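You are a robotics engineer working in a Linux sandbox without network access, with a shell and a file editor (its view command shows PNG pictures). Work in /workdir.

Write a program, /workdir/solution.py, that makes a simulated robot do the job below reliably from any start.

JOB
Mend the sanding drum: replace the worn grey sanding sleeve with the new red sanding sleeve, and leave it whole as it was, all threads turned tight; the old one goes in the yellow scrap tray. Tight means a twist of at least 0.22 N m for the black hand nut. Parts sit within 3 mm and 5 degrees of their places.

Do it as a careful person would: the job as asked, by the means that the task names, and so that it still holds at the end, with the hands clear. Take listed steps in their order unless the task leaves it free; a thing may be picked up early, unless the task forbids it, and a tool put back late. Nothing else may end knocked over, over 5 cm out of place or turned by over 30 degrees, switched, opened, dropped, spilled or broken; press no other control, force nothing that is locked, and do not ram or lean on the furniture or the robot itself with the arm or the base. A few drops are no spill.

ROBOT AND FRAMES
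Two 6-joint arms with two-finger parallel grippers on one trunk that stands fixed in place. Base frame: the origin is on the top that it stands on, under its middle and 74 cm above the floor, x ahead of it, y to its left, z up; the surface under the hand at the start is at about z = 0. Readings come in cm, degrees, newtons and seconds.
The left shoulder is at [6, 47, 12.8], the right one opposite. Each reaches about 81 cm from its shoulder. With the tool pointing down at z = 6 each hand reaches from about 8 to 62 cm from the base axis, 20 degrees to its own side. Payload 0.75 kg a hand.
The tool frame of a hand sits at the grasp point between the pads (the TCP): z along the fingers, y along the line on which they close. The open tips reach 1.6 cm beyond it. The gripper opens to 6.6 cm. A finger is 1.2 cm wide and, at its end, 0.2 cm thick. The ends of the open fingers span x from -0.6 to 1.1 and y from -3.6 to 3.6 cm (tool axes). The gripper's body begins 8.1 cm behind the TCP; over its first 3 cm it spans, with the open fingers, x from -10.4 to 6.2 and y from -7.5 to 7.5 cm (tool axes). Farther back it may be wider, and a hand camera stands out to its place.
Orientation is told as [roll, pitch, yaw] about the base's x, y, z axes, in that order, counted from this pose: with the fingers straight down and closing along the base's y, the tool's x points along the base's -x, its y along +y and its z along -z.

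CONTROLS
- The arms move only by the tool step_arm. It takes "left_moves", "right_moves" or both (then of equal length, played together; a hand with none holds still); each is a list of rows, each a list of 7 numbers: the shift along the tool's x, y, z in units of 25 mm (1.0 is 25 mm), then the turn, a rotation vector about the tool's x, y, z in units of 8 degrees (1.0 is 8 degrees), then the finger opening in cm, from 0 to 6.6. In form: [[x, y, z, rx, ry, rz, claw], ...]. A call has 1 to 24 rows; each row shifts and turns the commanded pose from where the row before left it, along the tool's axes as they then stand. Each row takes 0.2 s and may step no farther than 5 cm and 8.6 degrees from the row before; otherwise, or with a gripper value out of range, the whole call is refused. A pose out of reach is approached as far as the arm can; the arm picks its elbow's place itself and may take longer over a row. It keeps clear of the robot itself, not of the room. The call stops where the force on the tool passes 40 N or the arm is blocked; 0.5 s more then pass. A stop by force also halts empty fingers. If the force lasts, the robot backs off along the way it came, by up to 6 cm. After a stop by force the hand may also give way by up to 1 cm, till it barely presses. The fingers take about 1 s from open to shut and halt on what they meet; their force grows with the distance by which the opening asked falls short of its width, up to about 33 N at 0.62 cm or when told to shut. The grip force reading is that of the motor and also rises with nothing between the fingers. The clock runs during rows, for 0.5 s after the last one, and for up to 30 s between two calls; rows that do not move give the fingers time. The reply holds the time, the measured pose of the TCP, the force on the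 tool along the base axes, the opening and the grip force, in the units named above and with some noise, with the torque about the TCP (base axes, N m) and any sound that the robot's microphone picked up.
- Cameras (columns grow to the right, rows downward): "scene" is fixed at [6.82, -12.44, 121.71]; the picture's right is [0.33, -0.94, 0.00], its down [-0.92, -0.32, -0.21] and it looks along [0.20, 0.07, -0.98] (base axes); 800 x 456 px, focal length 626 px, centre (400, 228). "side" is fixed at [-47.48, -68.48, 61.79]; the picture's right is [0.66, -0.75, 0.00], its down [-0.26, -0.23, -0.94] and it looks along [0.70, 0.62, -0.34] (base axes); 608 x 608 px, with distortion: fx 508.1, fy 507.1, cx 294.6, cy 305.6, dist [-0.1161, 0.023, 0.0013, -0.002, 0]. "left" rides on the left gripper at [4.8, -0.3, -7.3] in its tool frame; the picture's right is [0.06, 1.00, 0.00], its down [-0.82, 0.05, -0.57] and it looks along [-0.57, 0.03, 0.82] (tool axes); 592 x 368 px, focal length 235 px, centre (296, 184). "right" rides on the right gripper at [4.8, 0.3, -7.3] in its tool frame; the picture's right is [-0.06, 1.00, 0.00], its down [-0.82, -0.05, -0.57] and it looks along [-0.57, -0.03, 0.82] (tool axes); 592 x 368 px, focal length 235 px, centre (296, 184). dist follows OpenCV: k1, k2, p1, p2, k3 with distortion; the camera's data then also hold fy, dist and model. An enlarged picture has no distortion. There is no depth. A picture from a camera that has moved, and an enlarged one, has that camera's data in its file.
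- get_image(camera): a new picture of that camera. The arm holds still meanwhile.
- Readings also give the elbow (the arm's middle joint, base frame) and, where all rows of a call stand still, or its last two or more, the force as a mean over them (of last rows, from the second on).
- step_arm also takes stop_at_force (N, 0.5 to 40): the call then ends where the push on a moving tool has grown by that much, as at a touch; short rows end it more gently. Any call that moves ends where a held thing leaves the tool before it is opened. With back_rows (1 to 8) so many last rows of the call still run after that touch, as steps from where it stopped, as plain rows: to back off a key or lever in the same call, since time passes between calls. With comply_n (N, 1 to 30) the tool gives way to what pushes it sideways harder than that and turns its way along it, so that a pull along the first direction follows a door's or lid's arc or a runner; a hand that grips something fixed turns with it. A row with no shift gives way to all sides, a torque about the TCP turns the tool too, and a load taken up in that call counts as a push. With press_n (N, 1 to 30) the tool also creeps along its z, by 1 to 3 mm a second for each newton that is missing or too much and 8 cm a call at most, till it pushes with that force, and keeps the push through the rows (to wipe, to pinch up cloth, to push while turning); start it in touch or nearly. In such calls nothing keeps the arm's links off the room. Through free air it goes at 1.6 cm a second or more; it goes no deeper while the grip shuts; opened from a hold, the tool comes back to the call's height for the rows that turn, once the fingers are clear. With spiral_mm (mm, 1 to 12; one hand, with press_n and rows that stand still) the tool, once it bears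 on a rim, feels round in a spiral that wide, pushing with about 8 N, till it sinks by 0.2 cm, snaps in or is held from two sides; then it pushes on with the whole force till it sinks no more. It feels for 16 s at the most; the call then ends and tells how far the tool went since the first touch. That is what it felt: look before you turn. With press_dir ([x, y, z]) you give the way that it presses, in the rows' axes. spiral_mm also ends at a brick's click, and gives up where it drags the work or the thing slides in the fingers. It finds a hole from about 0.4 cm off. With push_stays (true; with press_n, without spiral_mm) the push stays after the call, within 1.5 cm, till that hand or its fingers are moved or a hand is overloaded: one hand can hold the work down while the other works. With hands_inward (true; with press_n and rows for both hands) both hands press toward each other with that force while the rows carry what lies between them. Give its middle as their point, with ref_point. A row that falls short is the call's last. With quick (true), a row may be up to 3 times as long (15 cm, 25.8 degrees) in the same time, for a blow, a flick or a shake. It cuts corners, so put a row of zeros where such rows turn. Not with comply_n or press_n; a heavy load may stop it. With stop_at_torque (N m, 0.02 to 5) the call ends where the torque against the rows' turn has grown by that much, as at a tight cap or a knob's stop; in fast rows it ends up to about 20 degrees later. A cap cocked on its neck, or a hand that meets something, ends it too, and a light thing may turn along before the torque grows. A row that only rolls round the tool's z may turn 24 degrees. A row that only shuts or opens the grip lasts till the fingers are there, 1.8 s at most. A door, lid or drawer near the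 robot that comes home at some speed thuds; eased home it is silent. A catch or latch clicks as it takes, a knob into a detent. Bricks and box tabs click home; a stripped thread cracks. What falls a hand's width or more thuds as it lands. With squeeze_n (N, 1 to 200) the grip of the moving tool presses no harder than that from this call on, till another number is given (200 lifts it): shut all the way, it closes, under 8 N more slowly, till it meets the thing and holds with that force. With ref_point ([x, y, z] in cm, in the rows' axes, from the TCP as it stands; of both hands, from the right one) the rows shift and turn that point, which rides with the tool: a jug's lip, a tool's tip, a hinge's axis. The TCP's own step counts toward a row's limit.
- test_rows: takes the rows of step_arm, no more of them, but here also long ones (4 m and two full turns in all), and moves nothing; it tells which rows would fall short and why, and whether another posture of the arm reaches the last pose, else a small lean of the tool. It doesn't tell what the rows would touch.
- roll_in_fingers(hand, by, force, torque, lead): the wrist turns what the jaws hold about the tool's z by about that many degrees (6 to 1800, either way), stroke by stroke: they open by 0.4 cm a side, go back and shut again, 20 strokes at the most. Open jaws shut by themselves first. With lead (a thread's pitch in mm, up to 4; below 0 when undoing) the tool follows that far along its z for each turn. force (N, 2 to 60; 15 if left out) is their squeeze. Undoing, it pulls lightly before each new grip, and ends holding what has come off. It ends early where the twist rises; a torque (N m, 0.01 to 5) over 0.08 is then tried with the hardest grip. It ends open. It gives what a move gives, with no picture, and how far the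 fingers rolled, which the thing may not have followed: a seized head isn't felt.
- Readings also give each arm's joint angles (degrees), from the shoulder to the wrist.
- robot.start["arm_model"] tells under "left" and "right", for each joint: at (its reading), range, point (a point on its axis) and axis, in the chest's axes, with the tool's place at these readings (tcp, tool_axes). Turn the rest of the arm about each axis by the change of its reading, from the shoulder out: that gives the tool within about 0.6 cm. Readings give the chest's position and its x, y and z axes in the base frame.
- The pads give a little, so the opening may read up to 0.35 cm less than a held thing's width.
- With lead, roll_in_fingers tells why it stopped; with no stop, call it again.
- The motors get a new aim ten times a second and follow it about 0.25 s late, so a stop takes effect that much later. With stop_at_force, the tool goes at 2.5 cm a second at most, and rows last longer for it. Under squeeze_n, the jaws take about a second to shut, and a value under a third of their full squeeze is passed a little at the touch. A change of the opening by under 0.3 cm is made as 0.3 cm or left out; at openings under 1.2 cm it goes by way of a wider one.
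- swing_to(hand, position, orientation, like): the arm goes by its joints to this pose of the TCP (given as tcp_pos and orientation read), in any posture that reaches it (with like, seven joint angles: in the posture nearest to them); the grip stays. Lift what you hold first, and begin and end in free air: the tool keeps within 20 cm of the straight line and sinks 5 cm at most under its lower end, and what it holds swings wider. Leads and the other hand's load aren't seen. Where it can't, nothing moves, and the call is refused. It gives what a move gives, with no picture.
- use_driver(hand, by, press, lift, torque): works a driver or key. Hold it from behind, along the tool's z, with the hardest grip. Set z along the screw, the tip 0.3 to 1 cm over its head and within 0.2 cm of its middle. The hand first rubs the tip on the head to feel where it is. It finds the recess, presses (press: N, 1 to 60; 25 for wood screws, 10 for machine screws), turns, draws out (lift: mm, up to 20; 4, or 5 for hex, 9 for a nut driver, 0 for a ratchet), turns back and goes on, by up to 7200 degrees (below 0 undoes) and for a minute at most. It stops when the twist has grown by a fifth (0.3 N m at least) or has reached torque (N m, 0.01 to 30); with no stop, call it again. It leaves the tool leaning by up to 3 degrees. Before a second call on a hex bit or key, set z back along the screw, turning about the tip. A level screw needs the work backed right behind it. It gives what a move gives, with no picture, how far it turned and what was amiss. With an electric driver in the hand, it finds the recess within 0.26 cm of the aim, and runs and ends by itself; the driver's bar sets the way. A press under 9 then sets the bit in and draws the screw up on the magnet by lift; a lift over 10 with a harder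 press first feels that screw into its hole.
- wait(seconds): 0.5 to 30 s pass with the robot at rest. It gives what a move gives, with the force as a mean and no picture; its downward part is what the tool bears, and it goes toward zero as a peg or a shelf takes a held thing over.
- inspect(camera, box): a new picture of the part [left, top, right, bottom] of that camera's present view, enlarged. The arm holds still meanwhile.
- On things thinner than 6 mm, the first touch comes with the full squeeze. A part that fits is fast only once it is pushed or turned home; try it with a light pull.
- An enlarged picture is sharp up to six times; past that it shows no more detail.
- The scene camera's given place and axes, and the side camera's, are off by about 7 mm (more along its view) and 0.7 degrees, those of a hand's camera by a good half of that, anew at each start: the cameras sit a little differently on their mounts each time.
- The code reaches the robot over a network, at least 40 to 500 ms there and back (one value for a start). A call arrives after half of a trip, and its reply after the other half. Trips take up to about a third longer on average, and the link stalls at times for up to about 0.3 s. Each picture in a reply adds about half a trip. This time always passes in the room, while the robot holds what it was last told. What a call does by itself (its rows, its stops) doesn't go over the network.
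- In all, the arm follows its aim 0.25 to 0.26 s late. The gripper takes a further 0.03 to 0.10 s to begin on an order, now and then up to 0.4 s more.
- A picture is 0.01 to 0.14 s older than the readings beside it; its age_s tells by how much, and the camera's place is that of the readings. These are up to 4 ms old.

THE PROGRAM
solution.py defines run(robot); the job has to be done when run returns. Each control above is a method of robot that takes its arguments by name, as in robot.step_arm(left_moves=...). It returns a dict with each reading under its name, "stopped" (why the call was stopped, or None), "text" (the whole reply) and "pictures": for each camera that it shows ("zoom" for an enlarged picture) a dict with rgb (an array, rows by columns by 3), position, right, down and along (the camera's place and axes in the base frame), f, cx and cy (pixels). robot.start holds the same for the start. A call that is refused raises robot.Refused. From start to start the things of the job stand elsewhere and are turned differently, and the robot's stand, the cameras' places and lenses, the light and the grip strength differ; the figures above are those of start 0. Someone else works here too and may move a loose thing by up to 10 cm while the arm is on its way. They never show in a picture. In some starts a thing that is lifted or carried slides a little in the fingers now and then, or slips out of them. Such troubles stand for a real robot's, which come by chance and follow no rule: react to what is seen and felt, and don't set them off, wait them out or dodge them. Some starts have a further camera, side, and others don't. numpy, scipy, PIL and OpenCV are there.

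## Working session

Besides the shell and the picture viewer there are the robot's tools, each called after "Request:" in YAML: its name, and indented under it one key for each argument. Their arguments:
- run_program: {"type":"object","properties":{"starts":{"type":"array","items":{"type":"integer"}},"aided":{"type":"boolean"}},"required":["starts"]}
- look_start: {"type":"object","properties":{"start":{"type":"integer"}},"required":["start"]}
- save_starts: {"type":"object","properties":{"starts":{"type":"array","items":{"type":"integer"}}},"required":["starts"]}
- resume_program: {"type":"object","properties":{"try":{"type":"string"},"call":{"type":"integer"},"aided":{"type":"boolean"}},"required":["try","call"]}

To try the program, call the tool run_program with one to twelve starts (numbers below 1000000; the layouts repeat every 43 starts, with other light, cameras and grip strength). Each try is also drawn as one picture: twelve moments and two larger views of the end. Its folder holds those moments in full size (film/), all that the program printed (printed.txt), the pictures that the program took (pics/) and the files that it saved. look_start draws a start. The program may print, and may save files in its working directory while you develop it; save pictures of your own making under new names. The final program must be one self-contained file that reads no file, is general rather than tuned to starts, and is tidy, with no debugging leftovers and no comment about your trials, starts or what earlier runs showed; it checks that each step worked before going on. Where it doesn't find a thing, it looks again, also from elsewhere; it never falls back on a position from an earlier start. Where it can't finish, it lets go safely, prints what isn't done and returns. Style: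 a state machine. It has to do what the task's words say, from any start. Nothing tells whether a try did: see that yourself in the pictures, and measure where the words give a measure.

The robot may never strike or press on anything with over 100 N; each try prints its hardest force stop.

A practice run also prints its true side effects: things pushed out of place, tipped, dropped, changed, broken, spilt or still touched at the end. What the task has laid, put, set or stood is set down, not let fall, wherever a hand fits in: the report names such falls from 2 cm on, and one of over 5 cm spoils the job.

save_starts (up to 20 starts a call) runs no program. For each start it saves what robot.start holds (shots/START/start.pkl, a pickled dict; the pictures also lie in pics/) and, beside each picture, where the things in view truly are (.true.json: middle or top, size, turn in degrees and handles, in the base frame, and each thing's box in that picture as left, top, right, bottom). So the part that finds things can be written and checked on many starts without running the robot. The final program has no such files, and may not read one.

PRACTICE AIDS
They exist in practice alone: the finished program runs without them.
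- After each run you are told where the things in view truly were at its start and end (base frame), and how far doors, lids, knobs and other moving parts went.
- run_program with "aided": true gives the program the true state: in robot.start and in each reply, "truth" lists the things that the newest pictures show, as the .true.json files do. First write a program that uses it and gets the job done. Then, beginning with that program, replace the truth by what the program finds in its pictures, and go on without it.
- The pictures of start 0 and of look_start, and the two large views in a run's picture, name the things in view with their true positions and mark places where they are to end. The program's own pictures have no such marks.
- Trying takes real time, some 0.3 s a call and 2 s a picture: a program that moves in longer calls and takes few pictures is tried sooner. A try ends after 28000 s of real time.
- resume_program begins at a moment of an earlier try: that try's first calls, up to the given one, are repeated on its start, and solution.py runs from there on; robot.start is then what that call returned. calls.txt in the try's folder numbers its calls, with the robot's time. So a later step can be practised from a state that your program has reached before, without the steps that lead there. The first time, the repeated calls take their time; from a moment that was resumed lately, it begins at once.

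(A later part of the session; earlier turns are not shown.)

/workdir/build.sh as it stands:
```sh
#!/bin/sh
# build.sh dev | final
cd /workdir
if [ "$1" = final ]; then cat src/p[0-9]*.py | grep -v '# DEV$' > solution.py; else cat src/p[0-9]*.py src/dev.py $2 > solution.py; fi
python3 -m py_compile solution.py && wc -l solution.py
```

View /workdir/runs/057_start314/film.png

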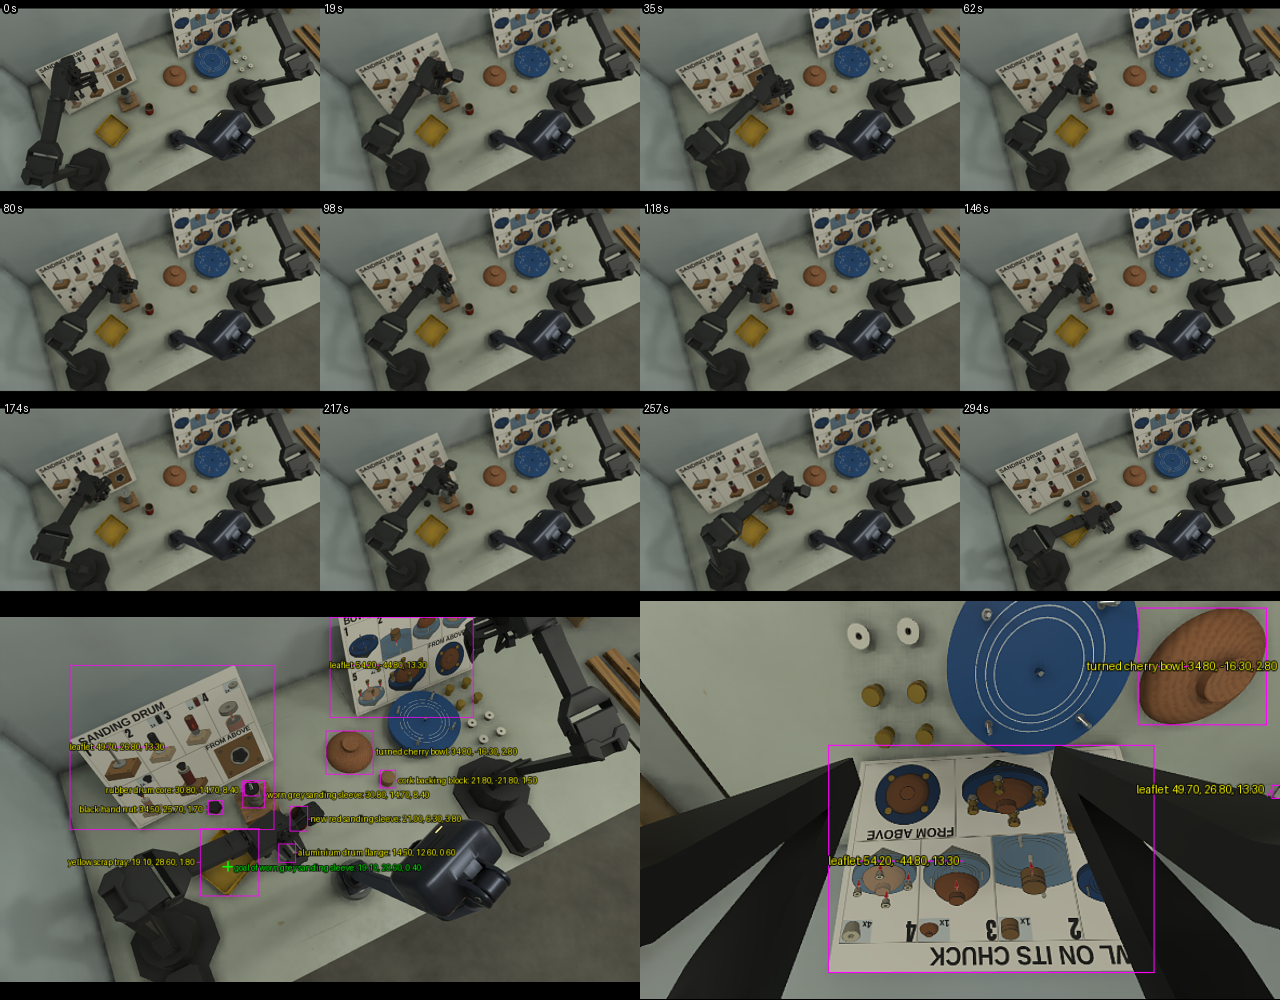

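```bash
cd /workdir && cat src/p10_base.py src/p30_arm.py
```

```text
"""Replace the worn sleeve of the sanding drum with the new one.

The left arm does the work. Lengths are in cm, poses are 4 x 4 matrices in the base frame, and
a part's own frame has its origin in the middle of its underside, with z along its axis.
"""
from functools import partial
from itertools import product

import cv2
import numpy as np
from scipy.ndimage import gaussian_filter1d
from scipy.optimize import least_squares
from scipy.spatial.transform import Rotation

# Sizes of the parts, and their heights on the drum.
BASE_HALF, BASE_TOP = (4.48, 4.98), 3.0
SCREW_AT, SCREW_R = (3.31, 3.81), 0.375
SLEEVE_R, SLEEVE_BORE, SLEEVE_H, SLEEVE_SEAT = 2.3, 2.05, 7.5, 4.6
FLANGE_R, FLANGE_BORE, FLANGE_H, FLANGE_SEAT = 2.5, 0.54, 1.2, 12.1
CHAMFER = 0.06
NUT_R, NUT_LOBE, NUT_CROWN, NUT_H, NUT_SEAT = 1.85, 0.081, 0.815, 3.3, 13.3
HUB_R, HUB_H = 1.1, 1.91
NUT_PHASES = np.radians([0, 12, 24, 36, 48, 60])
SPINDLE_TOP, PITCH = 14.9, 0.125
TRAY_HALF, TRAY_RIM, TRAY_FLOOR = 6.5, 3.5, 0.4
TIP = 1.6  # how far the finger tips reach beyond the TCP
PINCH = np.array([0.35, 0.0, TIP])  # the middle between the finger tips, in the tool's frame
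OPEN = 6.6
UPPER_ARM, FOOT, MAST_R = 30.0, 10.0, 4.5
DOWN = np.diag([-1.0, 1.0, -1.0])
UP = np.array([0.0, 0.0, 1.0])


class Trouble(Exception):
    """A step cannot be finished."""


# ---------------------------------------------------------------- geometry

def pose(position=(0, 0, 0), rotation=np.eye(3)):
    T = np.eye(4)
    T[:3, :3], T[:3, 3] = rotation, position
    return T


def inverse(T):
    return pose(-T[:3, :3].T @ T[:3, 3], T[:3, :3].T)


def turn(rotvec):
    return Rotation.from_rotvec(rotvec).as_matrix()


def turned(axes, *degrees):
    """The rotation by these angles about the named axes of the base, one after the other."""
    return Rotation.from_euler(axes, degrees, degrees=True).as_matrix()


def rotvec_of(R):
    return Rotation.from_matrix(R).as_rotvec()


def twist(v):
    """The pose made of the shift v[:3] and the rotation vector v[3:]."""
    return pose(v[:3], turn(v[3:6]))


def twist_of(T):
    return np.r_[T[:3, 3], rotvec_of(T[:3, :3])]


def carry(T, points):
    return np.asarray(points) @ T[:3, :3].T + T[:3, 3]


def shifted(T, by):
    return pose(T[:3, 3] + by, T[:3, :3])


def at_height(T, z):
    return pose([T[0, 3], T[1, 3], z], T[:3, :3])


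def unit(v):
    return v / np.linalg.norm(v, axis=-1, keepdims=True)


def angle_between(a, b):
    return np.degrees(np.arccos(np.clip(unit(a) @ unit(b), -1, 1)))


def tilt_of(T):
    return angle_between(T[:3, 2], UP)


def hand_down(yaw, lean=0.0):
    """Fingers down, the camera behind them as seen along yaw, tips leaning out that way (deg)."""
    return turn(UP * np.radians(yaw)) @ turn([0, -np.radians(lean), 0]) @ DOWN


# ---------------------------------------------------------------- the arm

class Chain:
    """The left arm's kinematics, from the robot's own model."""

    def __init__(self, start):
        model = start["arm_model"]["left"]
        self.used = [i for i, axis in enumerate(model["axis"]) if np.linalg.norm(axis) > 0.5]
        chest = pose(start["chest position"], np.transpose(start["chest axes"]))
        self.home = np.radians(model["at"])[self.used]
        self.limits = np.radians(model["range"])[self.used]
        self.points = carry(chest, model["point"])[self.used]
        self.axes = unit(np.array(model["axis"])[self.used] @ chest[:3, :3].T)
        tool_axes = Rotation.from_matrix(np.transpose(model["tool_axes"])).as_matrix()
        self.tool = chest @ pose(model["tcp"], tool_axes)
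        self.shoulder = self.points[1]

    def forward(self, q):
        """The tool's pose and the Jacobian at these joint angles."""
        T, axes, points = np.eye(4), [], []
        for axis, point, R in zip(self.axes, self.points, turn(self.axes * (q - self.home)[:, None])):
            axes.append(T[:3, :3] @ axis)
            points.append(carry(T, point))
            T = T @ pose(point - R @ point, R)
        T = T @ self.tool
        return T, np.c_[np.cross(axes, T[:3, 3] - np.array(points)), axes].T

    def solve(self, T, q):
        """The joint angles near q that put the tool at T, or None."""
        for _ in range(40):
            now, J = self.forward(q)
            miss = np.r_[T[:3, 3] - now[:3, 3], rotvec_of(T[:3, :3] @ now[:3, :3].T)]
            step = np.linalg.lstsq(J, miss, rcond=None)[0]
            q = q + step / max(1, np.abs(step).max() / 0.3)
            if np.abs(miss).max() < 1e-4:
                return q
        return None


class Arm:
    """Moves the left hand to true poses, allowing for joint offsets, sag and friction.

    goal is the pose wanted, and lead is what the joints must be told beyond it to get there.
    """

    def __init__(self, robot):
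        self.robot = robot
        self.chain = Chain(robot.start)
        self.offsets, self.shift = np.zeros(6), np.zeros(3)
        self.claw = OPEN
        self.drag = {1: [], -1: []}
        self.take(robot.start)
        self.anchor()
        self.first = {name: View(robot.start["pictures"][name]) for name in ("left", "scene")}
        self.told_mount = inverse(self.chain.forward(self.q)[0]) @ self.first["left"].camera
        self.mount = self.fingers_mount = self.told_mount

    def take(self, reply):
        """Note the readings of a reply."""
        self.reply = reply
        axes = turned("xyz", *reply["left_orientation"]) @ DOWN
        rough = np.radians(reply["left_joint angles"])[self.chain.used]
        fine = self.chain.solve(pose(reply["left_tcp_pos"], axes), rough)
        self.q = rough if fine is None else fine
        self.width = reply["left_grip_width"]
        self.force = np.array(reply.get("left_mean force", reply["left_ft_force"]))

    def anchor(self):
        """Go on from where the hand is, after a call that moved the command by itself."""
        self.command = self.q
        self.lead = np.zeros(6)
        self.goal = self.tool()

    def tool(self, q=None):
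        """The tool's true pose."""
        return shifted(self.chain.forward((self.q if q is None else q) + self.offsets)[0], self.shift)

    def height(self):
        return self.tool()[2, 3]

    def bearing(self, place):
        """The direction from the shoulder to a place, in degrees."""
        return np.degrees(np.arctan2(*(np.asarray(place)[:2] - self.chain.shoulder[:2])[::-1]))

    def joints_for(self, T, near):
        q = self.chain.solve(shifted(T, -self.shift), near + self.offsets)
        if q is None:
            raise Trouble("a place is out of the arm's reach")
        return q - self.offsets

    def posture(self, T):
        """The joint angles for a pose, if they leave room at every joint, keep the wrist bent and
        keep the elbow from sticking out to the left beyond the arm's foot."""
        waist = self.bearing(T[:3, 3])
        roll = (np.degrees(np.arctan2(-T[0, 1], T[1, 1])) - waist + 180) % 360 - 180
        q = self.chain.solve(shifted(T, -self.shift), np.radians([-waist, 15, 70, 0, 95, roll]))
        room = np.radians([5, 5, 24, 30, 5, 15])
        low, high = self.chain.limits.T
        if q is None or np.any((q - self.offsets < low + room) | (q - self.offsets > high - room)):
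            return None
        if q[4] < np.radians(22) or UPPER_ARM * np.sin(q[1]) * np.sin(np.radians(waist)) > FOOT:
            return None
        return q - self.offsets

    def overhead(self, T, z, lean=0.0):
        """The pose T raised to the height z, with its tips leaning out by about lean degrees."""
        across = turn(UP * np.radians(self.bearing(T[:3, 3])))[:, 1]
        straight = Rotation.align_vectors([-UP], [T[:3, 2]])[0].as_matrix() @ T[:3, :3]
        for more in (0, 8, -8, 16, -16, 24, -24, 32, -32, 40, 50):
            raised = pose([T[0, 3], T[1, 3], z], turn(-across * np.radians(lean + more)) @ straight)
            if self.posture(raised) is not None:
                return raised
        raise Trouble("a place is out of the arm's reach")

    def send(self, commands, **options):
        """Run the command through these joint angles. Returns why it stopped, or None."""
        for first in range(0, len(commands), 24):
            rows, before = [], self.chain.forward(self.command)[0]
            for q in commands[first:first + 24]:
                after = self.chain.forward(q)[0]
                step = twist_of(inverse(before) @ after)
                rows.append([float(v) for v in (*step[:3] / 2.5, *np.degrees(step[3:]) / 8, self.claw)])
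                before, self.command = after, q
            self.take(self.robot.step_arm(left_moves=rows, **options))
            stop = self.reply["stopped"] or ("out of reach" in self.reply["text"] and "out of reach")
            if stop:
                self.anchor()
                return stop
        return None

    def run(self, commands, **options):
        stop = self.send(commands, **options)
        if stop:
            raise Trouble(f"the arm stopped: {stop}")

    def move(self, goal, step=2.0, rest=2):
        """Go to a pose in a straight line."""
        q, start = self.command - self.lead, self.goal
        way, spin = goal[:3, 3] - start[:3, 3], rotvec_of(start[:3, :3].T @ goal[:3, :3])
        count = int(max(np.linalg.norm(way) / step, np.degrees(np.linalg.norm(spin)) / 7)) + 1
        commands = []
        for k in np.arange(1, count + 1) / count:
            q = self.joints_for(pose(start[:3, 3] + k * way, start[:3, :3] @ turn(k * spin)), q)
            commands.append(q + self.lead)
        self.goal = goal
        self.run(commands + commands[-1:] * rest)
        if abs(way[2]) > 3:
            self.drag[int(np.sign(way[2]))].append(-np.sign(way[2]) * self.force[2])

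    def swing(self, goal):
        """Go to a pose by the joints."""
        start, end = self.command - self.lead, self.posture(goal)
        if end is None:
            raise Trouble("a place is out of the arm's reach")
        count = int(np.degrees(np.abs(end - start) @ [1.6, 1.6, 1.4, 1, 1, 1]) / 7.5) + 1
        self.goal = goal
        self.run([start + (end - start) * min(1, k / count) + self.lead for k in range(1, count + 3)])

    def travel(self, goal, level):
        """Go to a pose, with the TCP no lower than level on the way across."""
        if self.height() < level:
            self.move(self.overhead(self.goal, level + 1))
        if goal[2, 3] >= level + 1:
            self.swing(goal)
        else:
            self.swing(self.overhead(goal, level + 1))
            self.settle(0.4, 2.0)
            self.move(goal)

    def settle(self, within=0.05, height_within=0.15, tries=8):
        """Feed the error back until the hand stands at its goal."""
        aim = self.joints_for(self.goal, self.q)
        for attempt in range(tries):
            miss = self.tool()[:3, 3] - self.goal[:3, 3]
            tilt = angle_between(self.tool()[:3, 2], self.goal[:3, 2])
            ease = 1 + attempt / 6
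            if np.hypot(*miss[:2]) < within * ease and abs(miss[2]) < height_within * ease \
                    and tilt < max(0.5, 4 * within) * ease:
                break
            gain = 0.9 if attempt == 0 else np.array([0.7, 0.9, 0.6, 0.7, 0.6, 0.7])
            self.lead = np.clip(self.lead + gain * (aim - self.q), -0.07, 0.07)
            self.run([aim + self.lead] * 2)
            if self.force[2] > 15:
                raise Trouble("the hand rests on something")

    def creep(self, z, push=6.0, step=0.25, point=(0, 0, 0)):
        """Go up or down to the height z in small steps, keeping a point of the tool on its line.

        Returns False where the force passes the joints' own friction by push before that.
        """
        way = 1 if z > self.height() else -1
        limit = push + np.median(self.drag[way] or [6.0])
        for _ in range(int((abs(z - self.height()) + 4) / step)):
            left = way * (z - self.height())
            if left < 0.06:
                break
            miss = (carry(self.goal, point) - carry(self.tool(), point)) * [1, 1, 0]
            spin = rotvec_of(self.goal[:3, :3] @ self.tool()[:3, :3].T)
            miss -= np.cross(spin, self.goal[:3, :3] @ point) * [1, 1, 0]
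            mend = np.r_[0.5 * miss + UP * way * np.clip(left, 0.12, step), 0.5 * spin]
            self.run([self.command + np.linalg.solve(self.chain.forward(self.q + self.offsets)[1], mend)] * 3)
            self.goal = at_height(self.goal, self.height())
            self.lead = self.command - self.joints_for(self.goal, self.q)
            trace("creep", f"{self.height():.2f}/{self.force[2]:.0f}/{10 * np.linalg.norm(miss):.1f}")  # DEV
            if -way * self.force[2] > limit:
                break
        return way * (z - self.height()) < 0.06

    def wiggle(self, size=0.5):
        """Spiral sideways and come back, bearing lightly on what the hand has met."""
        J = self.chain.forward(self.q + self.offsets)[1]
        relief = np.clip((self.force[2] - 9) / 35, 0, 0.2)
        middle = self.command + np.linalg.solve(J, [0, 0, relief, 0, 0, 0])
        shifts = [size * k * np.r_[np.cos(18 * k), np.sin(18 * k), 0, 0, 0, 0]
                  for k in np.linspace(0.3, 1, 21)]
        self.run([middle + np.linalg.solve(J, shift) for shift in shifts] + [middle] * 3)

    def relax(self, point, lead):
        """Accept where a point of the tool has been guided to, and stop bearing on its guide:
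        go back to the lead that the joints needed in free air."""
        self.goal = shifted(self.goal, carry(self.tool(), point) - carry(self.goal, point))
        self.lead = lead
        self.move(self.goal, rest=1)

    def roll(self, angle, rise=0.0, rate=20.0, **options):
        """Turn the last joint to this angle. Returns why it stopped, or None."""
        start = self.command - self.lead
        end = self.joints_for(shifted(self.goal, UP * rise), start)
        end[5] = np.radians(angle)
        count = int(np.degrees(abs(end[5] - start[5])) / rate) + 1
        self.goal = self.tool(end)
        return self.send([start + (end - start) * min(1, k / count) + self.lead
                          for k in range(1, count + 3)], **options)

    def grip(self, claw, squeeze=200):
        """Move the fingers, a second time if something stopped them. Returns their opening."""
        self.claw = claw
        if self.send([self.command] * 3, squeeze_n=squeeze):
            self.run([self.command] * 3)
        return self.width

    def look(self, at=None, span=12.0, camera="left"):
        """A picture with its camera's true pose: all of it, or span cm round a point."""
        whole = self.first[camera]
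        if at is None:
            picture = self.robot.get_image(camera=camera)["pictures"][camera]
        else:
            size = np.array(whole.rgb.shape[1::-1])
            inside = carry(inverse(self.tool() @ self.mount if camera == "left" else whole.camera), at)
            box = size / np.clip(size[1] * np.linalg.norm(inside) / (whole.f * span), 1, 5)
            corner = np.clip(whole.pixels(inside) - box / 2, 0, size - box)
            picture = self.robot.inspect(
                camera=camera, box=[int(v) for v in (*corner, *(corner + box))])["pictures"]["zoom"]
        view = View(picture)
        if camera == "left":
            q = self.chain.solve(view.camera @ inverse(self.told_mount), self.q)
            view.q = self.q = self.q if q is None else q
            view.tool = self.tool()
            view.camera = view.tool @ self.mount
            for side in (-1, 1):
                view.hide(carry(view.tool, finger_corners(self.width, side)), 0.008)
        return view

    def find_fingers(self):
        """Correct the camera's mount by where the finger tips show in its pictures.

        The brightest of several backgrounds sets them off best.
        """
        images = []
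        for angle in (-90, 90, -40, 0):
            self.roll(angle)
            view = self.look(carry(self.tool(), [0, 0, 0.5]), 7)
            images.append(view.image)
        view.image = np.max(images, 0)
        view.hidden[:] = 0
        T, share = fit_fingers(view, self.width)
        trace("fingers", share)  # DEV
        if share < 0.65:
            raise Trouble("the hand's camera doesn't show the fingers clearly")
        self.mount = self.fingers_mount = inverse(T) @ view.camera

    def calibrate(self, sightings, near):
        """Fit the joints' offsets and the camera's mount to sightings (joints, pose in the camera)
        of the drum, which stands near this place. Returns the drum's pose and how many agree."""
        def misses(x):
            self.offsets, self.shift = x[:6], UP * x[6]
            self.mount = self.fingers_mount @ twist(x[7:13])
            out = []
            for q, seen in sightings:
                miss = twist_of(inverse(drum(x) @ top) @ self.tool(q) @ self.mount @ seen @ top)
                out += [miss[:3] / 0.04, np.degrees(miss[3:]) / 0.15]
            tips = carry(self.mount @ inverse(self.fingers_mount), UP) - UP
            return np.concatenate(out + [np.degrees(x[:6]) / [1, 0.7, 1, 3, 3, 3], x[6:7] / 0.6, tips / 0.03,
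                                         np.degrees(x[10:14]) / [0.4, 0.4, 0.4, 3], x[14:] / 3])

        def drum(x):
            return pose(near + [x[14], x[15], 0], turn(UP * x[13]))

        top = pose(UP * FLANGE_SEAT)
        x = np.zeros(16)
        for loss in ("soft_l1", "cauchy"):
            x = least_squares(misses, x, loss=loss, f_scale=1.5, x_scale="jac").x
        errors = np.sqrt(np.mean(misses(x)[:6 * len(sightings)].reshape(-1, 6) ** 2, 1))
        trace("errors", errors)  # DEV
        self.goal = self.tool(self.command - self.lead)
        return drum(x), np.sum(errors < 1.8)
```

```bash
cd /workdir && cat src/p20_vision.py src/p25_search.py src/p28_parts.py
```

```text
# ---------------------------------------------------------------- pictures

class View:
    """A picture, with its colours scaled so that the bench top is (1, 1, 1)."""

    def __init__(self, picture):
        self.rgb = np.ascontiguousarray(picture["rgb"])
        self.f = picture["f"]
        self.centre = np.array([picture["cx"], picture["cy"]]) - 0.5
        axes = np.c_[picture["right"], picture["down"], picture["along"]]
        self.camera = pose(picture["position"], Rotation.from_matrix(axes).as_matrix())
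        image = self.rgb.astype(np.float32)
        some = cv2.blur(image, (5, 5))[::4, ::4].reshape(-1, 3) + 1
        light = some.mean(1)
        spread = some.max(1) / some.min(1)
        plain = (spread < max(1.4, np.percentile(spread, 20))) & (light >= np.percentile(light, 40))
        self.image = image / np.median(some[plain] if plain.any() else some, 0).astype(np.float32)
        self.hidden = np.zeros(image.shape[:2], np.uint8)

    def pixels(self, points):
        """Where points given in the camera's frame show."""
        return points[..., :2] / np.maximum(points[..., 2:], 0.5) * self.f + self.centre

    def project(self, points):
        return self.pixels(carry(inverse(self.camera), points))

    def on_level(self, pixels, z):
        """Where the rays through these pixels meet the height z."""
        flat = (np.atleast_2d(pixels) - self.centre) / self.f
        rays = np.c_[flat, np.ones(len(flat))] @ self.camera[:3, :3].T
        eye = self.camera[:3, 3]
        return eye + rays * ((z - eye[2]) / np.minimum(rays[:, 2:], -0.05))

    def hide(self, points, margin=0.0):
        """Mark what lies behind a convex thing as not to be used."""
        hull = cv2.convexHull(np.round(self.project(points)).astype(np.int32))
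        cv2.fillConvexPoly(self.hidden, hull, 1)
        if margin:
            cv2.polylines(self.hidden, [hull], True, 1, max(1, int(2 * margin * self.f)))

    def usable(self, pixels):
        height, width = self.hidden.shape
        x, y = np.round(pixels[..., 0]).astype(int), np.round(pixels[..., 1]).astype(int)
        inside = (x > 2) & (y > 2) & (x < width - 3) & (y < height - 3)
        return inside & (self.hidden[np.clip(y, 0, height - 1), np.clip(x, 0, width - 1)] == 0)

    def sample(self, pixels, blur=0.0):
        p = np.asarray(pixels, np.float32)
        image = cv2.GaussianBlur(self.image, (0, 0), blur) if blur else self.image
        return cv2.remap(image, p[..., 0], p[..., 1], cv2.INTER_LINEAR, borderMode=cv2.BORDER_REPLICATE)


# An outline is an array of rows [point, next point, contrast]. Its edges run anticlockwise round
# what they enclose, and the contrast is the colour inside less that outside (zero: any).
ANY, DARK, WARM, COOL = (0, 0, 0), (-0.5, -0.5, -0.5), (1, 0, -1), (-1, 0, 1)
REACHES = (24, 20, 16, 12, 9, 6, 4, 3, 3)  # how far edges are sought in each round of a fit, in pixels


def edge_rows(points, following, contrast):
    return np.stack([points, following, np.broadcast_to(contrast, points.shape)], 1).astype(float)


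def rim(radius, z, contrast, count=48, middle=(0, 0), lobe=0.0, phase=0.0):
    def at(t):
        r = radius * (1 + lobe * np.cos(5 * (t - phase)))
        return np.c_[middle[0] + r * np.cos(t), middle[1] + r * np.sin(t), np.full(count, z)]
    angles = np.arange(count) * 2 * np.pi / count
    return edge_rows(at(angles), at(angles + 0.01), contrast)


def segment(a, b, contrast, count=10):
    a, b = np.array(a, float), np.array(b, float)
    points = a + (b - a) * np.linspace(0.1, 0.9, count)[:, None]
    return edge_rows(points, points + (b - a) * 0.01, contrast)


def flanks(eye, radius, low, high, contrast, count=12):
    """The two straight sides of an upright cylinder as seen from eye."""
    bearing = np.arctan2(eye[1], eye[0])
    half = np.arccos(min(1.0, radius / max(np.hypot(eye[0], eye[1]), 1e-6)))
    if half < 0.4:
        return np.zeros((0, 3, 3))
    a, b = [radius * np.array([np.cos(t), np.sin(t)]) for t in (bearing + half, bearing - half)]
    return np.r_[segment([*a, low], [*a, high], contrast, count),
                 segment([*b, high], [*b, low], contrast, count)]


def discs(radius, low, high, lobe=0.0, phase=0.0):
    """A solid on the z axis as rows of [z, radius, lobe, phase]."""
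    levels = np.linspace(low, high, int((high - low) / 0.3) + 2)
    return np.array([[z, radius, lobe, phase] for z in levels])


def in_sight(eye, rows, solid, grow=0.1, skyline=False):
    """The rows that the solid does not hide; with skyline, nor stands behind."""
    z, radius, lobe, phase = solid.T
    points = rows[:, 0]
    drop = points[:, 2:] - eye[2]
    along = (z - eye[2]) / np.where(np.abs(drop) < 1e-6, 1e-6, drop)
    x, y = [eye[i] + along * (points[:, i:i + 1] - eye[i]) for i in (0, 1)]
    hit = np.hypot(x, y) < (radius + grow) * (1 + lobe * np.cos(5 * (np.arctan2(y, x) - phase)))
    hit &= (along > 0) & ((along < 0.9999) | (skyline & (along > 1.0001)))
    return rows[~hit.any(1)]


def can(radius, low, high):
    """Points on the two rims of a cylinder."""
    return np.r_[rim(radius, low, ANY), rim(radius, high, ANY)][:, 0]


def nut_head(z=0.0, phase=0.0):
    return np.concatenate([rim(k * NUT_R, z + h, DARK, 60, lobe=NUT_LOBE, phase=phase)
                           for h, k in ((HUB_H, 1), (HUB_H + 1, 1), (NUT_H, NUT_CROWN))])


def nut_solid(z=0.0, phase=0.0):
    head = discs(NUT_R, z + HUB_H, z + HUB_H + 1, NUT_LOBE, phase)
    return np.r_[discs(HUB_R, z, z + HUB_H - 0.2), head, [[z + NUT_H, NUT_CROWN * NUT_R, NUT_LOBE, phase]]]


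def nut_outline(eye, z=0.0, phase=0.0):
    return in_sight(eye, nut_head(z, phase), nut_solid(z, phase), -0.005, True)


def fallen_nut_outline(eye):
    """The nut's skyline from any side: that of its hub and that of its head, less their overlap."""
    ahead = unit(UP * NUT_H / 2 - eye)
    across = unit(np.cross(ahead, [0.1, 0.2, 1.0]))

    def flat(points):
        rays = (points - eye) @ np.c_[across, np.cross(ahead, across), ahead]
        return (1000 * rays[:, :2] / rays[:, 2:]).astype(np.float32)
    head = np.r_[nut_head(), rim(NUT_CROWN * NUT_R, HUB_H - 0.2, DARK, 60, lobe=NUT_LOBE)][:, 0]
    hulls = [piece[cv2.convexHull(flat(piece), clockwise=True, returnPoints=False)[:, 0]]
             for piece in (can(HUB_R, 0.0, HUB_H), head)]
    rows = []
    for hull, other in zip(hulls, hulls[::-1]):
        steps = np.roll(hull, -1, 0) - hull
        along = np.r_[0, np.cumsum(np.linalg.norm(steps, axis=1))]
        at = np.arange(0, along[-1], 0.2)
        index = np.searchsorted(along, at, "right") - 1
        points = hull[index] + unit(steps[index]) * (at - along[index])[:, None]
        free = [cv2.pointPolygonTest(flat(other), p.tolist(), False) < 0 for p in flat(points)]
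        rows.append(edge_rows(points, points + 0.01 * unit(steps[index]), DARK)[free])
    return np.concatenate(rows)


def facing(eye, ring):
    return np.sum(ring[:, 0, :2] * (eye[:2] - ring[:, 0, :2]), 1) > 0


def tube_outline(eye, radius, bore, height, bore_contrast):
    """A tube's skyline, and the rims of an end that is seen at more than a glance."""
    rows = [flanks(eye, radius, 0.0, height, ANY, 7 + int(0.7 * height))]
    for z, beyond in ((0.0, -eye[2]), (height, eye[2] - height)):
        ring = rim(radius, z, ANY)
        if beyond > 0.1 * np.linalg.norm(eye):
            rows += [ring, rim(bore, z, bore_contrast, int(9 + 13 * bore))]
        else:
            rows.append(ring[facing(eye, ring) ^ (beyond > 0)])
    return np.concatenate(rows)


def flange_outline(eye):
    lower = rim(FLANGE_R, CHAMFER, ANY)
    return np.r_[rim(FLANGE_R - CHAMFER, FLANGE_H, ANY), rim(FLANGE_BORE, FLANGE_H, ANY, 16),
                 lower[facing(eye, lower)]]


def fallen_flange_outline(eye):
    return tube_outline(eye, FLANGE_R - CHAMFER / 2, FLANGE_BORE, FLANGE_H, ANY)


def sleeve_outline(eye):
    return tube_outline(eye, SLEEVE_R, SLEEVE_BORE, SLEEVE_H, DARK)


def base_outline(eye):
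    """The screws and the far edges of the wooden base, and the rim of the drum's lower plate."""
    signs = [(1, -1), (1, 1), (-1, 1), (-1, -1)]
    rows = [rim(SCREW_R, BASE_TOP, COOL, 12, np.multiply(s, SCREW_AT)) for s in signs]
    corners = [np.r_[np.multiply(s, BASE_HALF), BASE_TOP - 0.1] for s in signs]
    for a, b in zip(corners, corners[1:] + corners[:1]):
        if np.cross(b - a, eye - a)[2] > 0:
            rows.append(segment(a, b, WARM, 12))
    rows = in_sight(eye, np.concatenate(rows), discs(FLANGE_R, 4.0, SLEEVE_SEAT), 0.15)
    return np.r_[rows, rim(FLANGE_R + 0.01, SLEEVE_SEAT, ANY)]


def drum_outline(eye, phase=0.0):
    """The whole drum, with its nut turned to this phase."""
    rows = in_sight(eye, base_outline(eye), discs(SLEEVE_R, SLEEVE_SEAT, FLANGE_SEAT), 0.05)
    low, high = FLANGE_SEAT + 0.05, NUT_SEAT - 0.05
    flange, rims = discs(FLANGE_R, low, high), np.r_[rim(FLANGE_R, low, ANY), rim(FLANGE_R, high, ANY)]
    rows = np.r_[in_sight(eye, rows, flange), in_sight(eye, rims, flange, -0.005, True)]
    return np.r_[in_sight(eye, rows, nut_solid(NUT_SEAT, phase)), nut_outline(eye, NUT_SEAT, phase)]


def finger_outline(width):
    """The edges of the finger tips that the hand's camera sees, in the tool's frame."""
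    rows = []
    for side in (-1, 1):
        for ends in ([(1.33, 1.15, -0.6), (0.89, 0.17, TIP)], [(0.89, -0.01, TIP), (-0.1, -0.01, TIP)],
                     [(-0.1, -0.01, TIP), (-1.19, 0.29, -1.4)]):
            a, b = (np.add(ends, [0, width / 2, 0]) * [1, side, 1])[::side]
            rows.append(segment(a, b, DARK))
    return np.concatenate(rows)


def finger_corners(width, side):
    corners = np.array([(0.9, 0, TIP), (-0.1, 0, TIP), (0.9, 0.2, TIP), (2.2, 3.2, -5.0),
                        (2.2, 0.6, -5.0), (-2.7, 0.7, -5.5), (-2.7, 3.5, -5.5)])
    return (corners + [0, width / 2, 0]) * [1, side, 1]


def lay_over(view, seen, outline):
    """The outline's usable rows, with pixels and outward normals; seen is its pose in the camera."""
    rows = outline(inverse(seen)[:3, 3])
    ends = view.pixels(carry(seen, rows[:, :2]))
    along = unit(ends[:, 1] - ends[:, 0] + 1e-12)
    return rows, ends[:, 0], np.c_[-along[:, 1], along[:, 0]]


def edge_strength(change, contrast):
    """How well colour changes (rows, places, 3) agree with each row's contrast."""
    return np.where(contrast.any(1)[:, None], np.einsum("nsk,nk->ns", change, contrast),
                    0.6 * np.linalg.norm(change, axis=2))


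def find_edges(view, pixels, normals, contrast, reach):
    """For each pixel the best edge within reach along its normal, and whether there is one."""
    steps = np.arange(-reach - 3, reach + 4.0)
    lines = pixels[:, None] + steps[:, None] * normals[:, None]
    across = np.c_[-normals[:, 1], normals[:, 0]][:, None]
    colours = sum(view.sample(lines + k * across) for k in (-1.5, 0, 1.5)) / 3
    strength = edge_strength(-gaussian_filter1d(colours, 1.0, axis=1, order=1), contrast)
    best = np.argmax((strength * np.exp(-0.6 * (steps / reach) ** 2))[:, 3:-3], 1) + 3
    a, b, c = [strength[np.arange(len(pixels)), best + k] for k in (-1, 0, 1)]
    offset = steps[best] + np.clip(0.5 * (a - c) / np.minimum(a - 2 * b + c, -1e-6), -1, 1)
    edges = pixels + offset[:, None] * normals
    return edges, (b > 0.012) & (b >= a) & (b >= c) & view.usable(edges)


def slide_to_match(view, T, outline, reach):
    """Move a pose across the picture, by up to reach pixels, to where its outline fits best."""
    seen = inverse(view.camera) @ T
    rows, pixels, normals = lay_over(view, seen, outline)
    scale = 0.25 if reach > 40 else 0.5
    small = cv2.resize(view.image, None, fx=scale, fy=scale, interpolation=cv2.INTER_AREA)
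    small = cv2.GaussianBlur(small, (0, 0), 1.0)
    shown = 1 - cv2.resize(view.hidden, small.shape[1::-1], interpolation=cv2.INTER_NEAREST)
    n = int(reach * scale)
    slopes = [np.pad(cv2.Sobel(small, -1, *d) / 8 * shown[..., None], ((2 * n,) * 2,) * 2 + ((0, 0),))
              for d in ((1, 0), (0, 1))]
    score = np.zeros((2 * n + 1) ** 2)
    for (x, y), normal, row in zip(np.round(pixels * scale).astype(int) + n, normals, rows):
        patches = [s[y:y + 2 * n + 1, x:x + 2 * n + 1] for s in slopes]
        if min(x, y) >= 0 and patches[0].size == 3 * score.size:
            change = -(patches[0] * normal[0] + patches[1] * normal[1]).reshape(1, -1, 3)
            score += np.clip(edge_strength(change, row[2:])[0], -0.05, 0.05)
    move = (np.array(np.unravel_index(np.argmax(score), (2 * n + 1,) * 2))[::-1] - n) / scale
    a, b = [unit(np.r_[(pixels.mean(0) + d - view.centre) / view.f, 1]) for d in (0, move)]
    return view.camera @ pose(rotation=turn(np.cross(a, b))) @ seen


def fit_outline(view, T, outline, slack, reaches):
    """Refine a pose on the picture's edges; slack is how far it may be off (cm, cm, cm, deg, ...).

    Returns the pose and the share of the outline that lies on edges.
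    """
    stiffness = np.diag((np.asarray(slack, float) * np.r_[1, 1, 1, [np.pi / 180] * 3]) ** -2)
    first = seen = inverse(view.camera) @ T
    share = 0.0
    for reach in reaches:
        rows, pixels, normals = lay_over(view, seen, outline)
        usable = view.usable(pixels)
        if usable.sum() < 12:
            return T, 0.0
        rows, pixels, normals = rows[usable], pixels[usable], normals[usable]
        edges, found = find_edges(view, pixels, normals, rows[:, 2], reach)
        points, edges, normals = rows[found, 0], edges[found], normals[found]
        for _ in range(3):
            inside = carry(seen, points)
            miss = np.sum((view.pixels(inside) - edges) * normals, 1)
            slope = np.c_[normals, -np.sum(normals * inside[:, :2], 1) / inside[:, 2]]
            slope = (slope * view.f / inside[:, 2:]) @ seen[:3, :3]
            J = np.c_[slope, np.cross(points, slope)]
            weight = 1 / (1 + (5 * miss / reach) ** 2) / (0.7 * reach) ** 2
            pull = J.T @ (weight * miss) + stiffness @ twist_of(inverse(first) @ seen)
            seen = seen @ twist(-np.linalg.solve(J.T @ (J * weight[:, None]) + stiffness, pull))
        share = np.sum(np.abs(miss) < 1.3) / len(rows)
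    return view.camera @ seen, share


def fit_drum(view, T):
    """The whole drum's pose near T, and the share of its outline that lies on edges."""
    for reach in (60, 30):
        T = slide_to_match(view, T, drum_outline, reach)
    fits = [fit_outline(view, T, partial(drum_outline, phase=phase), [1, 1, 1, 4, 4, 4], REACHES[first:])
            for phase in NUT_PHASES for first in (0, 3)]
    return max(fits, key=lambda fit: fit[1])


def fit_fingers(view, width):
    """The tool's pose by its finger tips, and the share of their outline that lies on edges."""
    def outline(eye):
        return finger_outline(width)
    fits = []
    for depth in np.linspace(-2, 2, 9):
        T = slide_to_match(view, shifted(view.tool, depth * view.camera[:3, 2]), outline, 90)
        T = pose(T[:3, 3], view.tool[:3, :3])
        for reaches in REACHES, REACHES[3:]:
            T, share = fit_outline(view, T, outline, [1, 1, 1, 0.3, 0.3, 0.3], reaches)
        fits.append((T, share))
    return max(fits, key=lambda fit: fit[1])


# ---------------------------------------------------------------- finding things on the bench

CELL = 0.2
GRID = np.stack(np.meshgrid(np.arange(0, 62, CELL), np.arange(-22, 56, CELL), indexing="ij"), -1)

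# Colours as log(red / green), log(green / blue) and log(brightness), with their spreads.
COLOURS = {"wood": ((0.30, 0.33, -0.5), (0.11, 0.15, 0.5)),
           "yellow": ((0.25, 1.00, -0.6), (0.16, 0.58, 1.4)),
           "red": ((1.00, 0.30, -1.2), (0.45, 0.45, 1.0)),
           "card": ((0.40, 0.45, -1.1), (0.30, 0.35, 0.9)),
           "grey": ((0.09, 0.10, -0.7), (0.13, 0.17, 0.7)),
           "metal": ((0.00, 0.00, 0.0), (0.13, 0.16, 1.1)),
           "black": ((0.00, -0.03, -1.9), (0.30, 0.35, 1.05)),
           "bench": ((0.00, 0.00, -0.1), (0.10, 0.12, 0.45))}


def likeness(colours, name):
    """From 0 to 1, how much scaled colours look like the named one."""
    logs = np.log(np.maximum(colours, 0) + 0.02)
    traits = np.stack([logs[..., 0] - logs[..., 1], np.minimum(logs[..., 1] - logs[..., 2], 1.2),
                       np.log(np.maximum(colours.mean(-1), 0) + 0.02)], -1)
    middle, spread = COLOURS[name]
    return (1 / (1 + np.sum(((traits - middle) / spread) ** 2, -1) ** 3)).astype(np.float32)


def from_above(view, z):
    """The picture's colours on the grid laid at the height z, and which cells it shows."""
    inside = carry(inverse(view.camera), np.dstack([GRID, np.full(GRID.shape[:2], z)]))
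    pixels = np.clip(view.pixels(inside), -10, 5000)
    blur = 0.35 * CELL * view.f / max(view.camera[2, 3] - z, 5)
    return view.sample(pixels, blur), (view.usable(pixels) & (inside[..., 2] > 1)).astype(np.float32)


def ring_mean(layer, shown, inner, outer, corners=None):
    """Round every cell, the layer's mean in a ring; a square one if its yaw is given as corners.
    What is not shown counts for little, as zero."""
    n = int(1.5 * outer / CELL)
    x, y = np.mgrid[-n:n + 1, -n:n + 1] * CELL
    if corners is None:
        size = np.hypot(x, y)
    else:
        c, s = np.cos(corners), np.sin(corners)
        size = np.maximum(np.abs(c * x + s * y), np.abs(c * y - s * x))
    kernel = ((size >= inner) & (size < outer)).astype(np.float32)
    total, weight = [cv2.filter2D(a, -1, kernel / kernel.sum(), borderType=cv2.BORDER_CONSTANT)
                     for a in (layer * shown, shown)]
    return total / (0.25 + 0.75 * weight)


def blob_score(view, z, names, radius, clear):
    """High where a patch of these colours ends within the radius clear."""
    colours, shown = from_above(view, z)
    layer = np.max([likeness(colours, name) for name in names], 0)
    return ring_mean(layer, shown, 0, radius) - ring_mean(layer, shown, clear, clear + 1.2)


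def drum_score(view):
    colours, shown = from_above(view, BASE_TOP)
    wood = likeness(colours, "wood")
    base = ring_mean(wood, shown, 3.0, 4.4, 0) - ring_mean(wood, shown, 5.4, 6.6, 0)
    return np.sqrt(np.maximum(base, 0) * np.maximum(blob_score(view, 16, ["black"], 1.5, 3), 0))


def tray_score(view):
    """The share of the tray's square that shows yellow, less what speaks against it."""
    colours, shown = from_above(view, TRAY_RIM - 0.5)
    yellow = likeness(colours, "yellow") * shown
    other = np.maximum(0, shown - yellow - likeness(colours, "black"))
    everywhere = np.ones_like(shown)
    return np.max([ring_mean(yellow - other, everywhere, 0, TRAY_HALF, yaw)
                   - ring_mean(yellow, everywhere, TRAY_HALF + 0.3, TRAY_HALF + 2, yaw)
                   for yaw in np.radians(np.arange(0, 90, 10))], 0)


def tray_filled(view, tray):
    """Whether something as big as a sleeve covers the floor of the tray."""
    colours, shown = from_above(view, TRAY_RIM - 0.5)
    floor = (np.linalg.norm(GRID - tray[:2], axis=-1) < TRAY_HALF - 1) * shown
    return np.sum(floor * (likeness(colours, "yellow") < 0.3)) * CELL ** 2 > 12


def flange_score(view):
    """High where faint edges run all round a colourless disc of the flange's size."""
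    colours, shown = from_above(view, FLANGE_H)
    logs = cv2.GaussianBlur(np.log(colours + 0.05), (0, 0), 0.8)
    dx, dy = cv2.Sobel(logs, -1, 0, 1) / 8, cv2.Sobel(logs, -1, 1, 0) / 8
    size = np.sum(dx * dx + dy * dy, -1) + 0.012 ** 2
    shown = cv2.erode(shown, np.ones((5, 5)))
    n = int(FLANGE_R / CELL) + 3
    x, y = np.mgrid[-n:n + 1, -n:n + 1] * CELL
    ring = np.exp(-((np.hypot(x, y) - FLANGE_R) / 0.15) ** 2)
    twice = 2 * np.arctan2(y, x)
    score = sum(cv2.filter2D(np.sum(part, -1) / size * shown, -1, ring * wave(twice) / ring.sum())
                for part, wave in ((dx * dx - dy * dy, np.cos), (2 * dx * dy, np.sin)))
    return score * ring_mean(likeness(colours, "metal"), shown, 0.8, 2.0)


def room_on_bench(view):
    """For every cell, how far it is from anything that isn't bare bench."""
    colours, shown = from_above(view, 0.0)
    bare = ((likeness(colours, "bench") > 0.3) * shown).astype(np.uint8)
    bare = np.pad(cv2.medianBlur(bare, 7)[1:-1, 1:-1], 1)
    return cv2.distanceTransform(bare, cv2.DIST_L2, 5) * CELL


def peaks(score, least, count=4):
    """The places of the highest scores over least, best first, as (score, place)."""
    score, found = score.copy(), []
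    while len(found) < count and score.max() > least:
        best = np.unravel_index(np.argmax(score), score.shape)
        found.append((score[best], np.r_[GRID[best], 0]))
        score[np.linalg.norm(GRID - GRID[best], axis=-1) < 4] = -np.inf
    return found


# ---------------------------------------------------------------- the loose parts

class Part:
    """A part of the drum: what it looks like, how it is gripped, and where it is known to be.

    pinches are heights on the part for the finger tips, best first; waist is the height of its
    thickest place; falls are the (spin, tilt, yaw) in which it may lie after a fall.
    """
    falls, reversible = [*product([0], [90], range(0, 180, 15))], True

    def __init__(self):
        self.near = None   # where to look for it first
        self.place = None  # its pose, while that is known and it isn't held
        self.held = None   # its pose in the tool's frame while it is
        self.misses = 0    # how often it wouldn't go on the drum

    def middle(self, T):
        return carry(T, UP * self.height / 2)

    def resting(self, place, rotation):
        """The pose with this rotation that rests on the bench with its middle over a place."""
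        T = pose(place - rotation @ UP * self.height / 2, rotation)
        return shifted(T, -UP * carry(T, self.points)[:, 2].min())

    def colour_share(self, view, T):
        """How much of what should show of the part has its colour."""
        pixels = view.project(carry(T, self.spots(carry(inverse(T), view.camera[:3, 3]))))
        colours = view.sample(pixels[None], 1.5)[0][view.usable(pixels)]
        if not len(colours):
            return 0.0
        return np.mean(np.max([likeness(colours, name) for name in self.colours], 0))

    def spots(self, eye):
        return np.concatenate([rim(k * self.radius, self.height, ANY, 12)[:, 0] for k in (0.4, 0.6)])

    def fit(self, view, guesses, slack, outlines=None):
        """The best fit from these first guesses, as (quality, pose)."""
        fits = [fit_outline(view, T, outline, slack, REACHES[2:])
                for T in guesses for outline in outlines or self.outlines]
        T, share = max(fits, key=lambda fit: fit[1])
        return share * min(1.0, 2 * self.colour_share(view, T)), T

    def slide(self, view, T, outline):
        """The pose moved along the bench, by up to about 1.5 cm, to where the outline fits best."""
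        middle = self.middle(T)
        reach = min(150, 1.5 * view.f / np.linalg.norm(middle - view.camera[:3, 3]))
        seen = view.project(self.middle(slide_to_match(view, T, outline, reach)))
        return shifted(T, view.on_level(seen, middle[2])[0] - middle)

    def standing(self, view, T):
        """Fit the part where it stands upright near the pose T."""
        guesses = [T] + [self.slide(view, T, outline) for outline in self.outlines[::3]]
        return self.fit(view, guesses, [0.5, 0.5, 0.2, 0.7, 0.7, 10])

    def starts(self, view, T):
        """From where to begin a fit of the part, fallen to about the pose T."""
        return [self.slide(view, T, self.fallen_outline)]

    def fallen(self, view, place):
        """Fit the part where it has fallen over near a place."""
        poses = [self.resting(place, turned("zyz", *fall)) for fall in self.falls]
        guesses = [guess for T in poses for guess in self.starts(view, T)]
        return self.fit(view, guesses, [0.3, 0.3, 0.3, 5, 5, 12], [self.fallen_outline])


class Nut(Part):
    name, colours = "nut", ["black"]
    radius, height, seat, waist = 2.0, NUT_H, NUT_SEAT, 2.4
    pinches, squeeze = (1.4,), 25
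    points = np.r_[can(HUB_R, 0.0, HUB_H), can(2.0, HUB_H, NUT_H)]
    outlines = [partial(nut_outline, phase=phase) for phase in NUT_PHASES]
    fallen_outline = staticmethod(fallen_nut_outline)
    falls = [*product((0, 24, 48), (65, 90), range(0, 360, 20)), *product(range(0, 72, 12), [180], [0])]
    reversible = False

    def score(self, view):
        return blob_score(view, 2.2, self.colours, 1.6, 3)


class Flange(Part):
    name, colours = "flange", ["metal"]
    radius, height, seat, waist = FLANGE_R, FLANGE_H, FLANGE_SEAT, FLANGE_H / 2
    pinches, squeeze = (0.2,), 200
    points = can(FLANGE_R, 0.0, FLANGE_H)
    outlines = [flange_outline]
    fallen_outline = staticmethod(fallen_flange_outline)

    def score(self, view):
        return flange_score(view)

    def starts(self, view, T):
        """On its rim it shows less clearly than its shadow, so it is sought all round."""
        return [shifted(T, [x, y, 0]) for x, y in product(np.linspace(-1, 1, 5), repeat=2)]


class Sleeve(Part):
    radius, height, seat, waist = SLEEVE_R, SLEEVE_H, SLEEVE_SEAT, SLEEVE_H / 2
    pinches, squeeze = (4.0, 5.0, 5.8), 16
    points = can(SLEEVE_R, 0.0, SLEEVE_H)
    outlines = [sleeve_outline]
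    fallen_outline = staticmethod(sleeve_outline)

    def spots(self, eye):
        angles = np.arctan2(eye[1], eye[0]) + np.linspace(-0.6, 0.6, 7)
        return [[self.radius * np.cos(t), self.radius * np.sin(t), z]
                for z in np.linspace(0.2, 0.8, 5) * self.height for t in angles]


class WornSleeve(Sleeve):
    name, colours = "worn sleeve", ["grey", "card"]

    def score(self, view):
        return blob_score(view, 3.0, ["grey", "black"], 2.3, 5)


class NewSleeve(Sleeve):
    name, colours = "new sleeve", ["red"]

    def score(self, view):
        return blob_score(view, 3.5, ["red", "card"], 2.3, 5) / 2 + blob_score(view, 3, ["red"], 2.8, 5)
```

```bash
cd /workdir && ./build.sh final && awk 'length>110' solution.py | wc -l && grep -n "trace\|DEV\|truth\|compare(\|SPY\|open(" solution.py; cat > /tmp/chk.py <<'E'
import ast,builtins,sys
src=open('/workdir/solution.py').read(); t=ast.parse(src)
defs=set(); loads=set(); attrs=set(); meths=set()
for n in ast.walk(t):
    if isinstance(n,(ast.FunctionDef,ast.ClassDef)): defs.add(n.name); meths.add(n.name)
    elif isinstance(n,ast.Name): (loads if isinstance(n.ctx,ast.Load) else defs).add(n.id)
    elif isinstance(n,ast.arg): defs.add(n.arg)
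    elif isinstance(n,ast.alias): defs.add((n.asname or n.name).split('.')[0])
    elif isinstance(n,ast.ExceptHandler) and n.name: defs.add(n.name)
    elif isinstance(n,ast.Attribute) and isinstance(n.ctx,ast.Load): attrs.add(n.attr)
print('undefined',loads-defs-set(dir(builtins)))
print('unused',defs-loads-attrs)
E
python3 /tmp/chk.py; cp solution.py final_v4.py; diff final_v3.py final_v4.py | head -120
```

```text
1581 solution.py
0
undefined set()
unused {'_', '__init__'}
1028c1028
<             self.set_down(part, self.bring_over(part, self.free_spot()))
---
>             self.set_down(part, self.bring_over(part, self.free_spot(), SLEEVE_H + 1))
1260,1261c1260,1261
<     def find_tray(self):
<         """Look for the tray, at first from beside it, where what is held doesn't hide it."""
---
>     def beside(self, place, by):
>         """A place this far to the side of another: from over it, what is held doesn't hide the other."""
1263,1264c1263,1267
<         aside = 12 / np.linalg.norm(self.tray - shoulder) * np.sign(-45 - self.arm.bearing(self.tray))
<         for view in self.sweep(shoulder + turn(UP * aside) @ (self.tray - shoulder)):
---
>         angle = by / np.linalg.norm(place - shoulder) * np.sign(-45 - self.arm.bearing(place))
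>         return shoulder + turn(UP * angle) @ (place - shoulder)
> 
>     def find_tray(self):
>         for view in self.sweep(self.beside(self.tray, 12)):
1363c1366
<     def plan_release(self, part, place, rotation, held):
---
>     def plan_release(self, part, place, rotation, held, rise):
1371c1374
<         return self.choose(part, options, 5.5)[1]
---
>         return self.choose(part, options, rise)[1]
1444c1447
<         self.set_down(part, self.bring_over(part, self.free_spot(), axes, later))
---
>         self.set_down(part, self.bring_over(part, self.free_spot(), 5.5, axes, later))
1456,1457c1459,1460
<     def bring_over(self, part, place, rotation=np.eye(3), later=None):
<         """Carry a part to just above a place, turned to suit this hold or a later one.
---
>     def bring_over(self, part, place, rise, rotation=np.eye(3), later=None):
>         """Carry a part to rise cm above a place, turned to suit this hold or a later one.
1459,1460c1462,1463
<         target = self.plan_release(part, place, rotation, part.held if later is None else later)
<         self.arm.travel(shifted(target, UP * 5.5) @ inverse(part.held), self.level())
---
>         target = self.plan_release(part, place, rotation, part.held if later is None else later, rise)
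>         self.arm.travel(shifted(target, UP * rise) @ inverse(part.held), self.level())
1466,1468c1469,1472
<         arm.move(shifted(T, UP * 1.5), step=1.0)
<         arm.settle(0.15, 0.3)
<         arm.creep(T[2, 3] - 1.2, push=4)
---
>         arm.move(at_height(T, arm.goal[2, 3]))
>         if arm.creep(T[2, 3] + 1.5, push=8, step=0.6):
>             arm.settle(0.15, 0.3)
>             arm.creep(T[2, 3] - 1.2, push=4)
1474c1478,1479
<         """The freest spot of the bench that is easy to reach, in front of the leaflet."""
---
>         """A spot of the bench that is easy to reach, that was free at first and that a look shows
>         to be free still, away from where the hand has been stopped."""
1477a1483,1485
>         for stop in self.stops:
>             if stop[2, 3] < CLEAR - 3:
>                 room = np.minimum(room, np.linalg.norm(GRID - stop[:2, 3], axis=-1) - SLEEVE_R)
1479,1480c1487,1490
<         away = np.linalg.norm(GRID - self.drum[:2], axis=-1)
<         return peaks(room - 0.05 * away - np.maximum(0, abs(reach - 38) - 9), -99, 1)[0][1]
---
>         cost = 0.05 * np.linalg.norm(GRID - self.drum[:2], axis=-1) + np.maximum(0, abs(reach - 38) - 9)
>         likely = peaks(room - cost, -99, 1)[0][1]
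>         view = self.hide_held(next(self.sweep(self.beside(likely, 16))))
>         return peaks(np.minimum(room, room_on_bench(view)) - cost, -99, 1)[0][1]
1484c1494
<         target = self.bring_over(part, self.free_spot())
---
>         target = self.bring_over(part, self.free_spot(), SLEEVE_H + 1)
1496c1506
<         target = self.bring_over(part, self.tray + farther + UP * TRAY_FLOOR)
---
>         target = self.bring_over(part, self.tray + farther + UP * TRAY_FLOOR, TRAY_RIM + 2)
```

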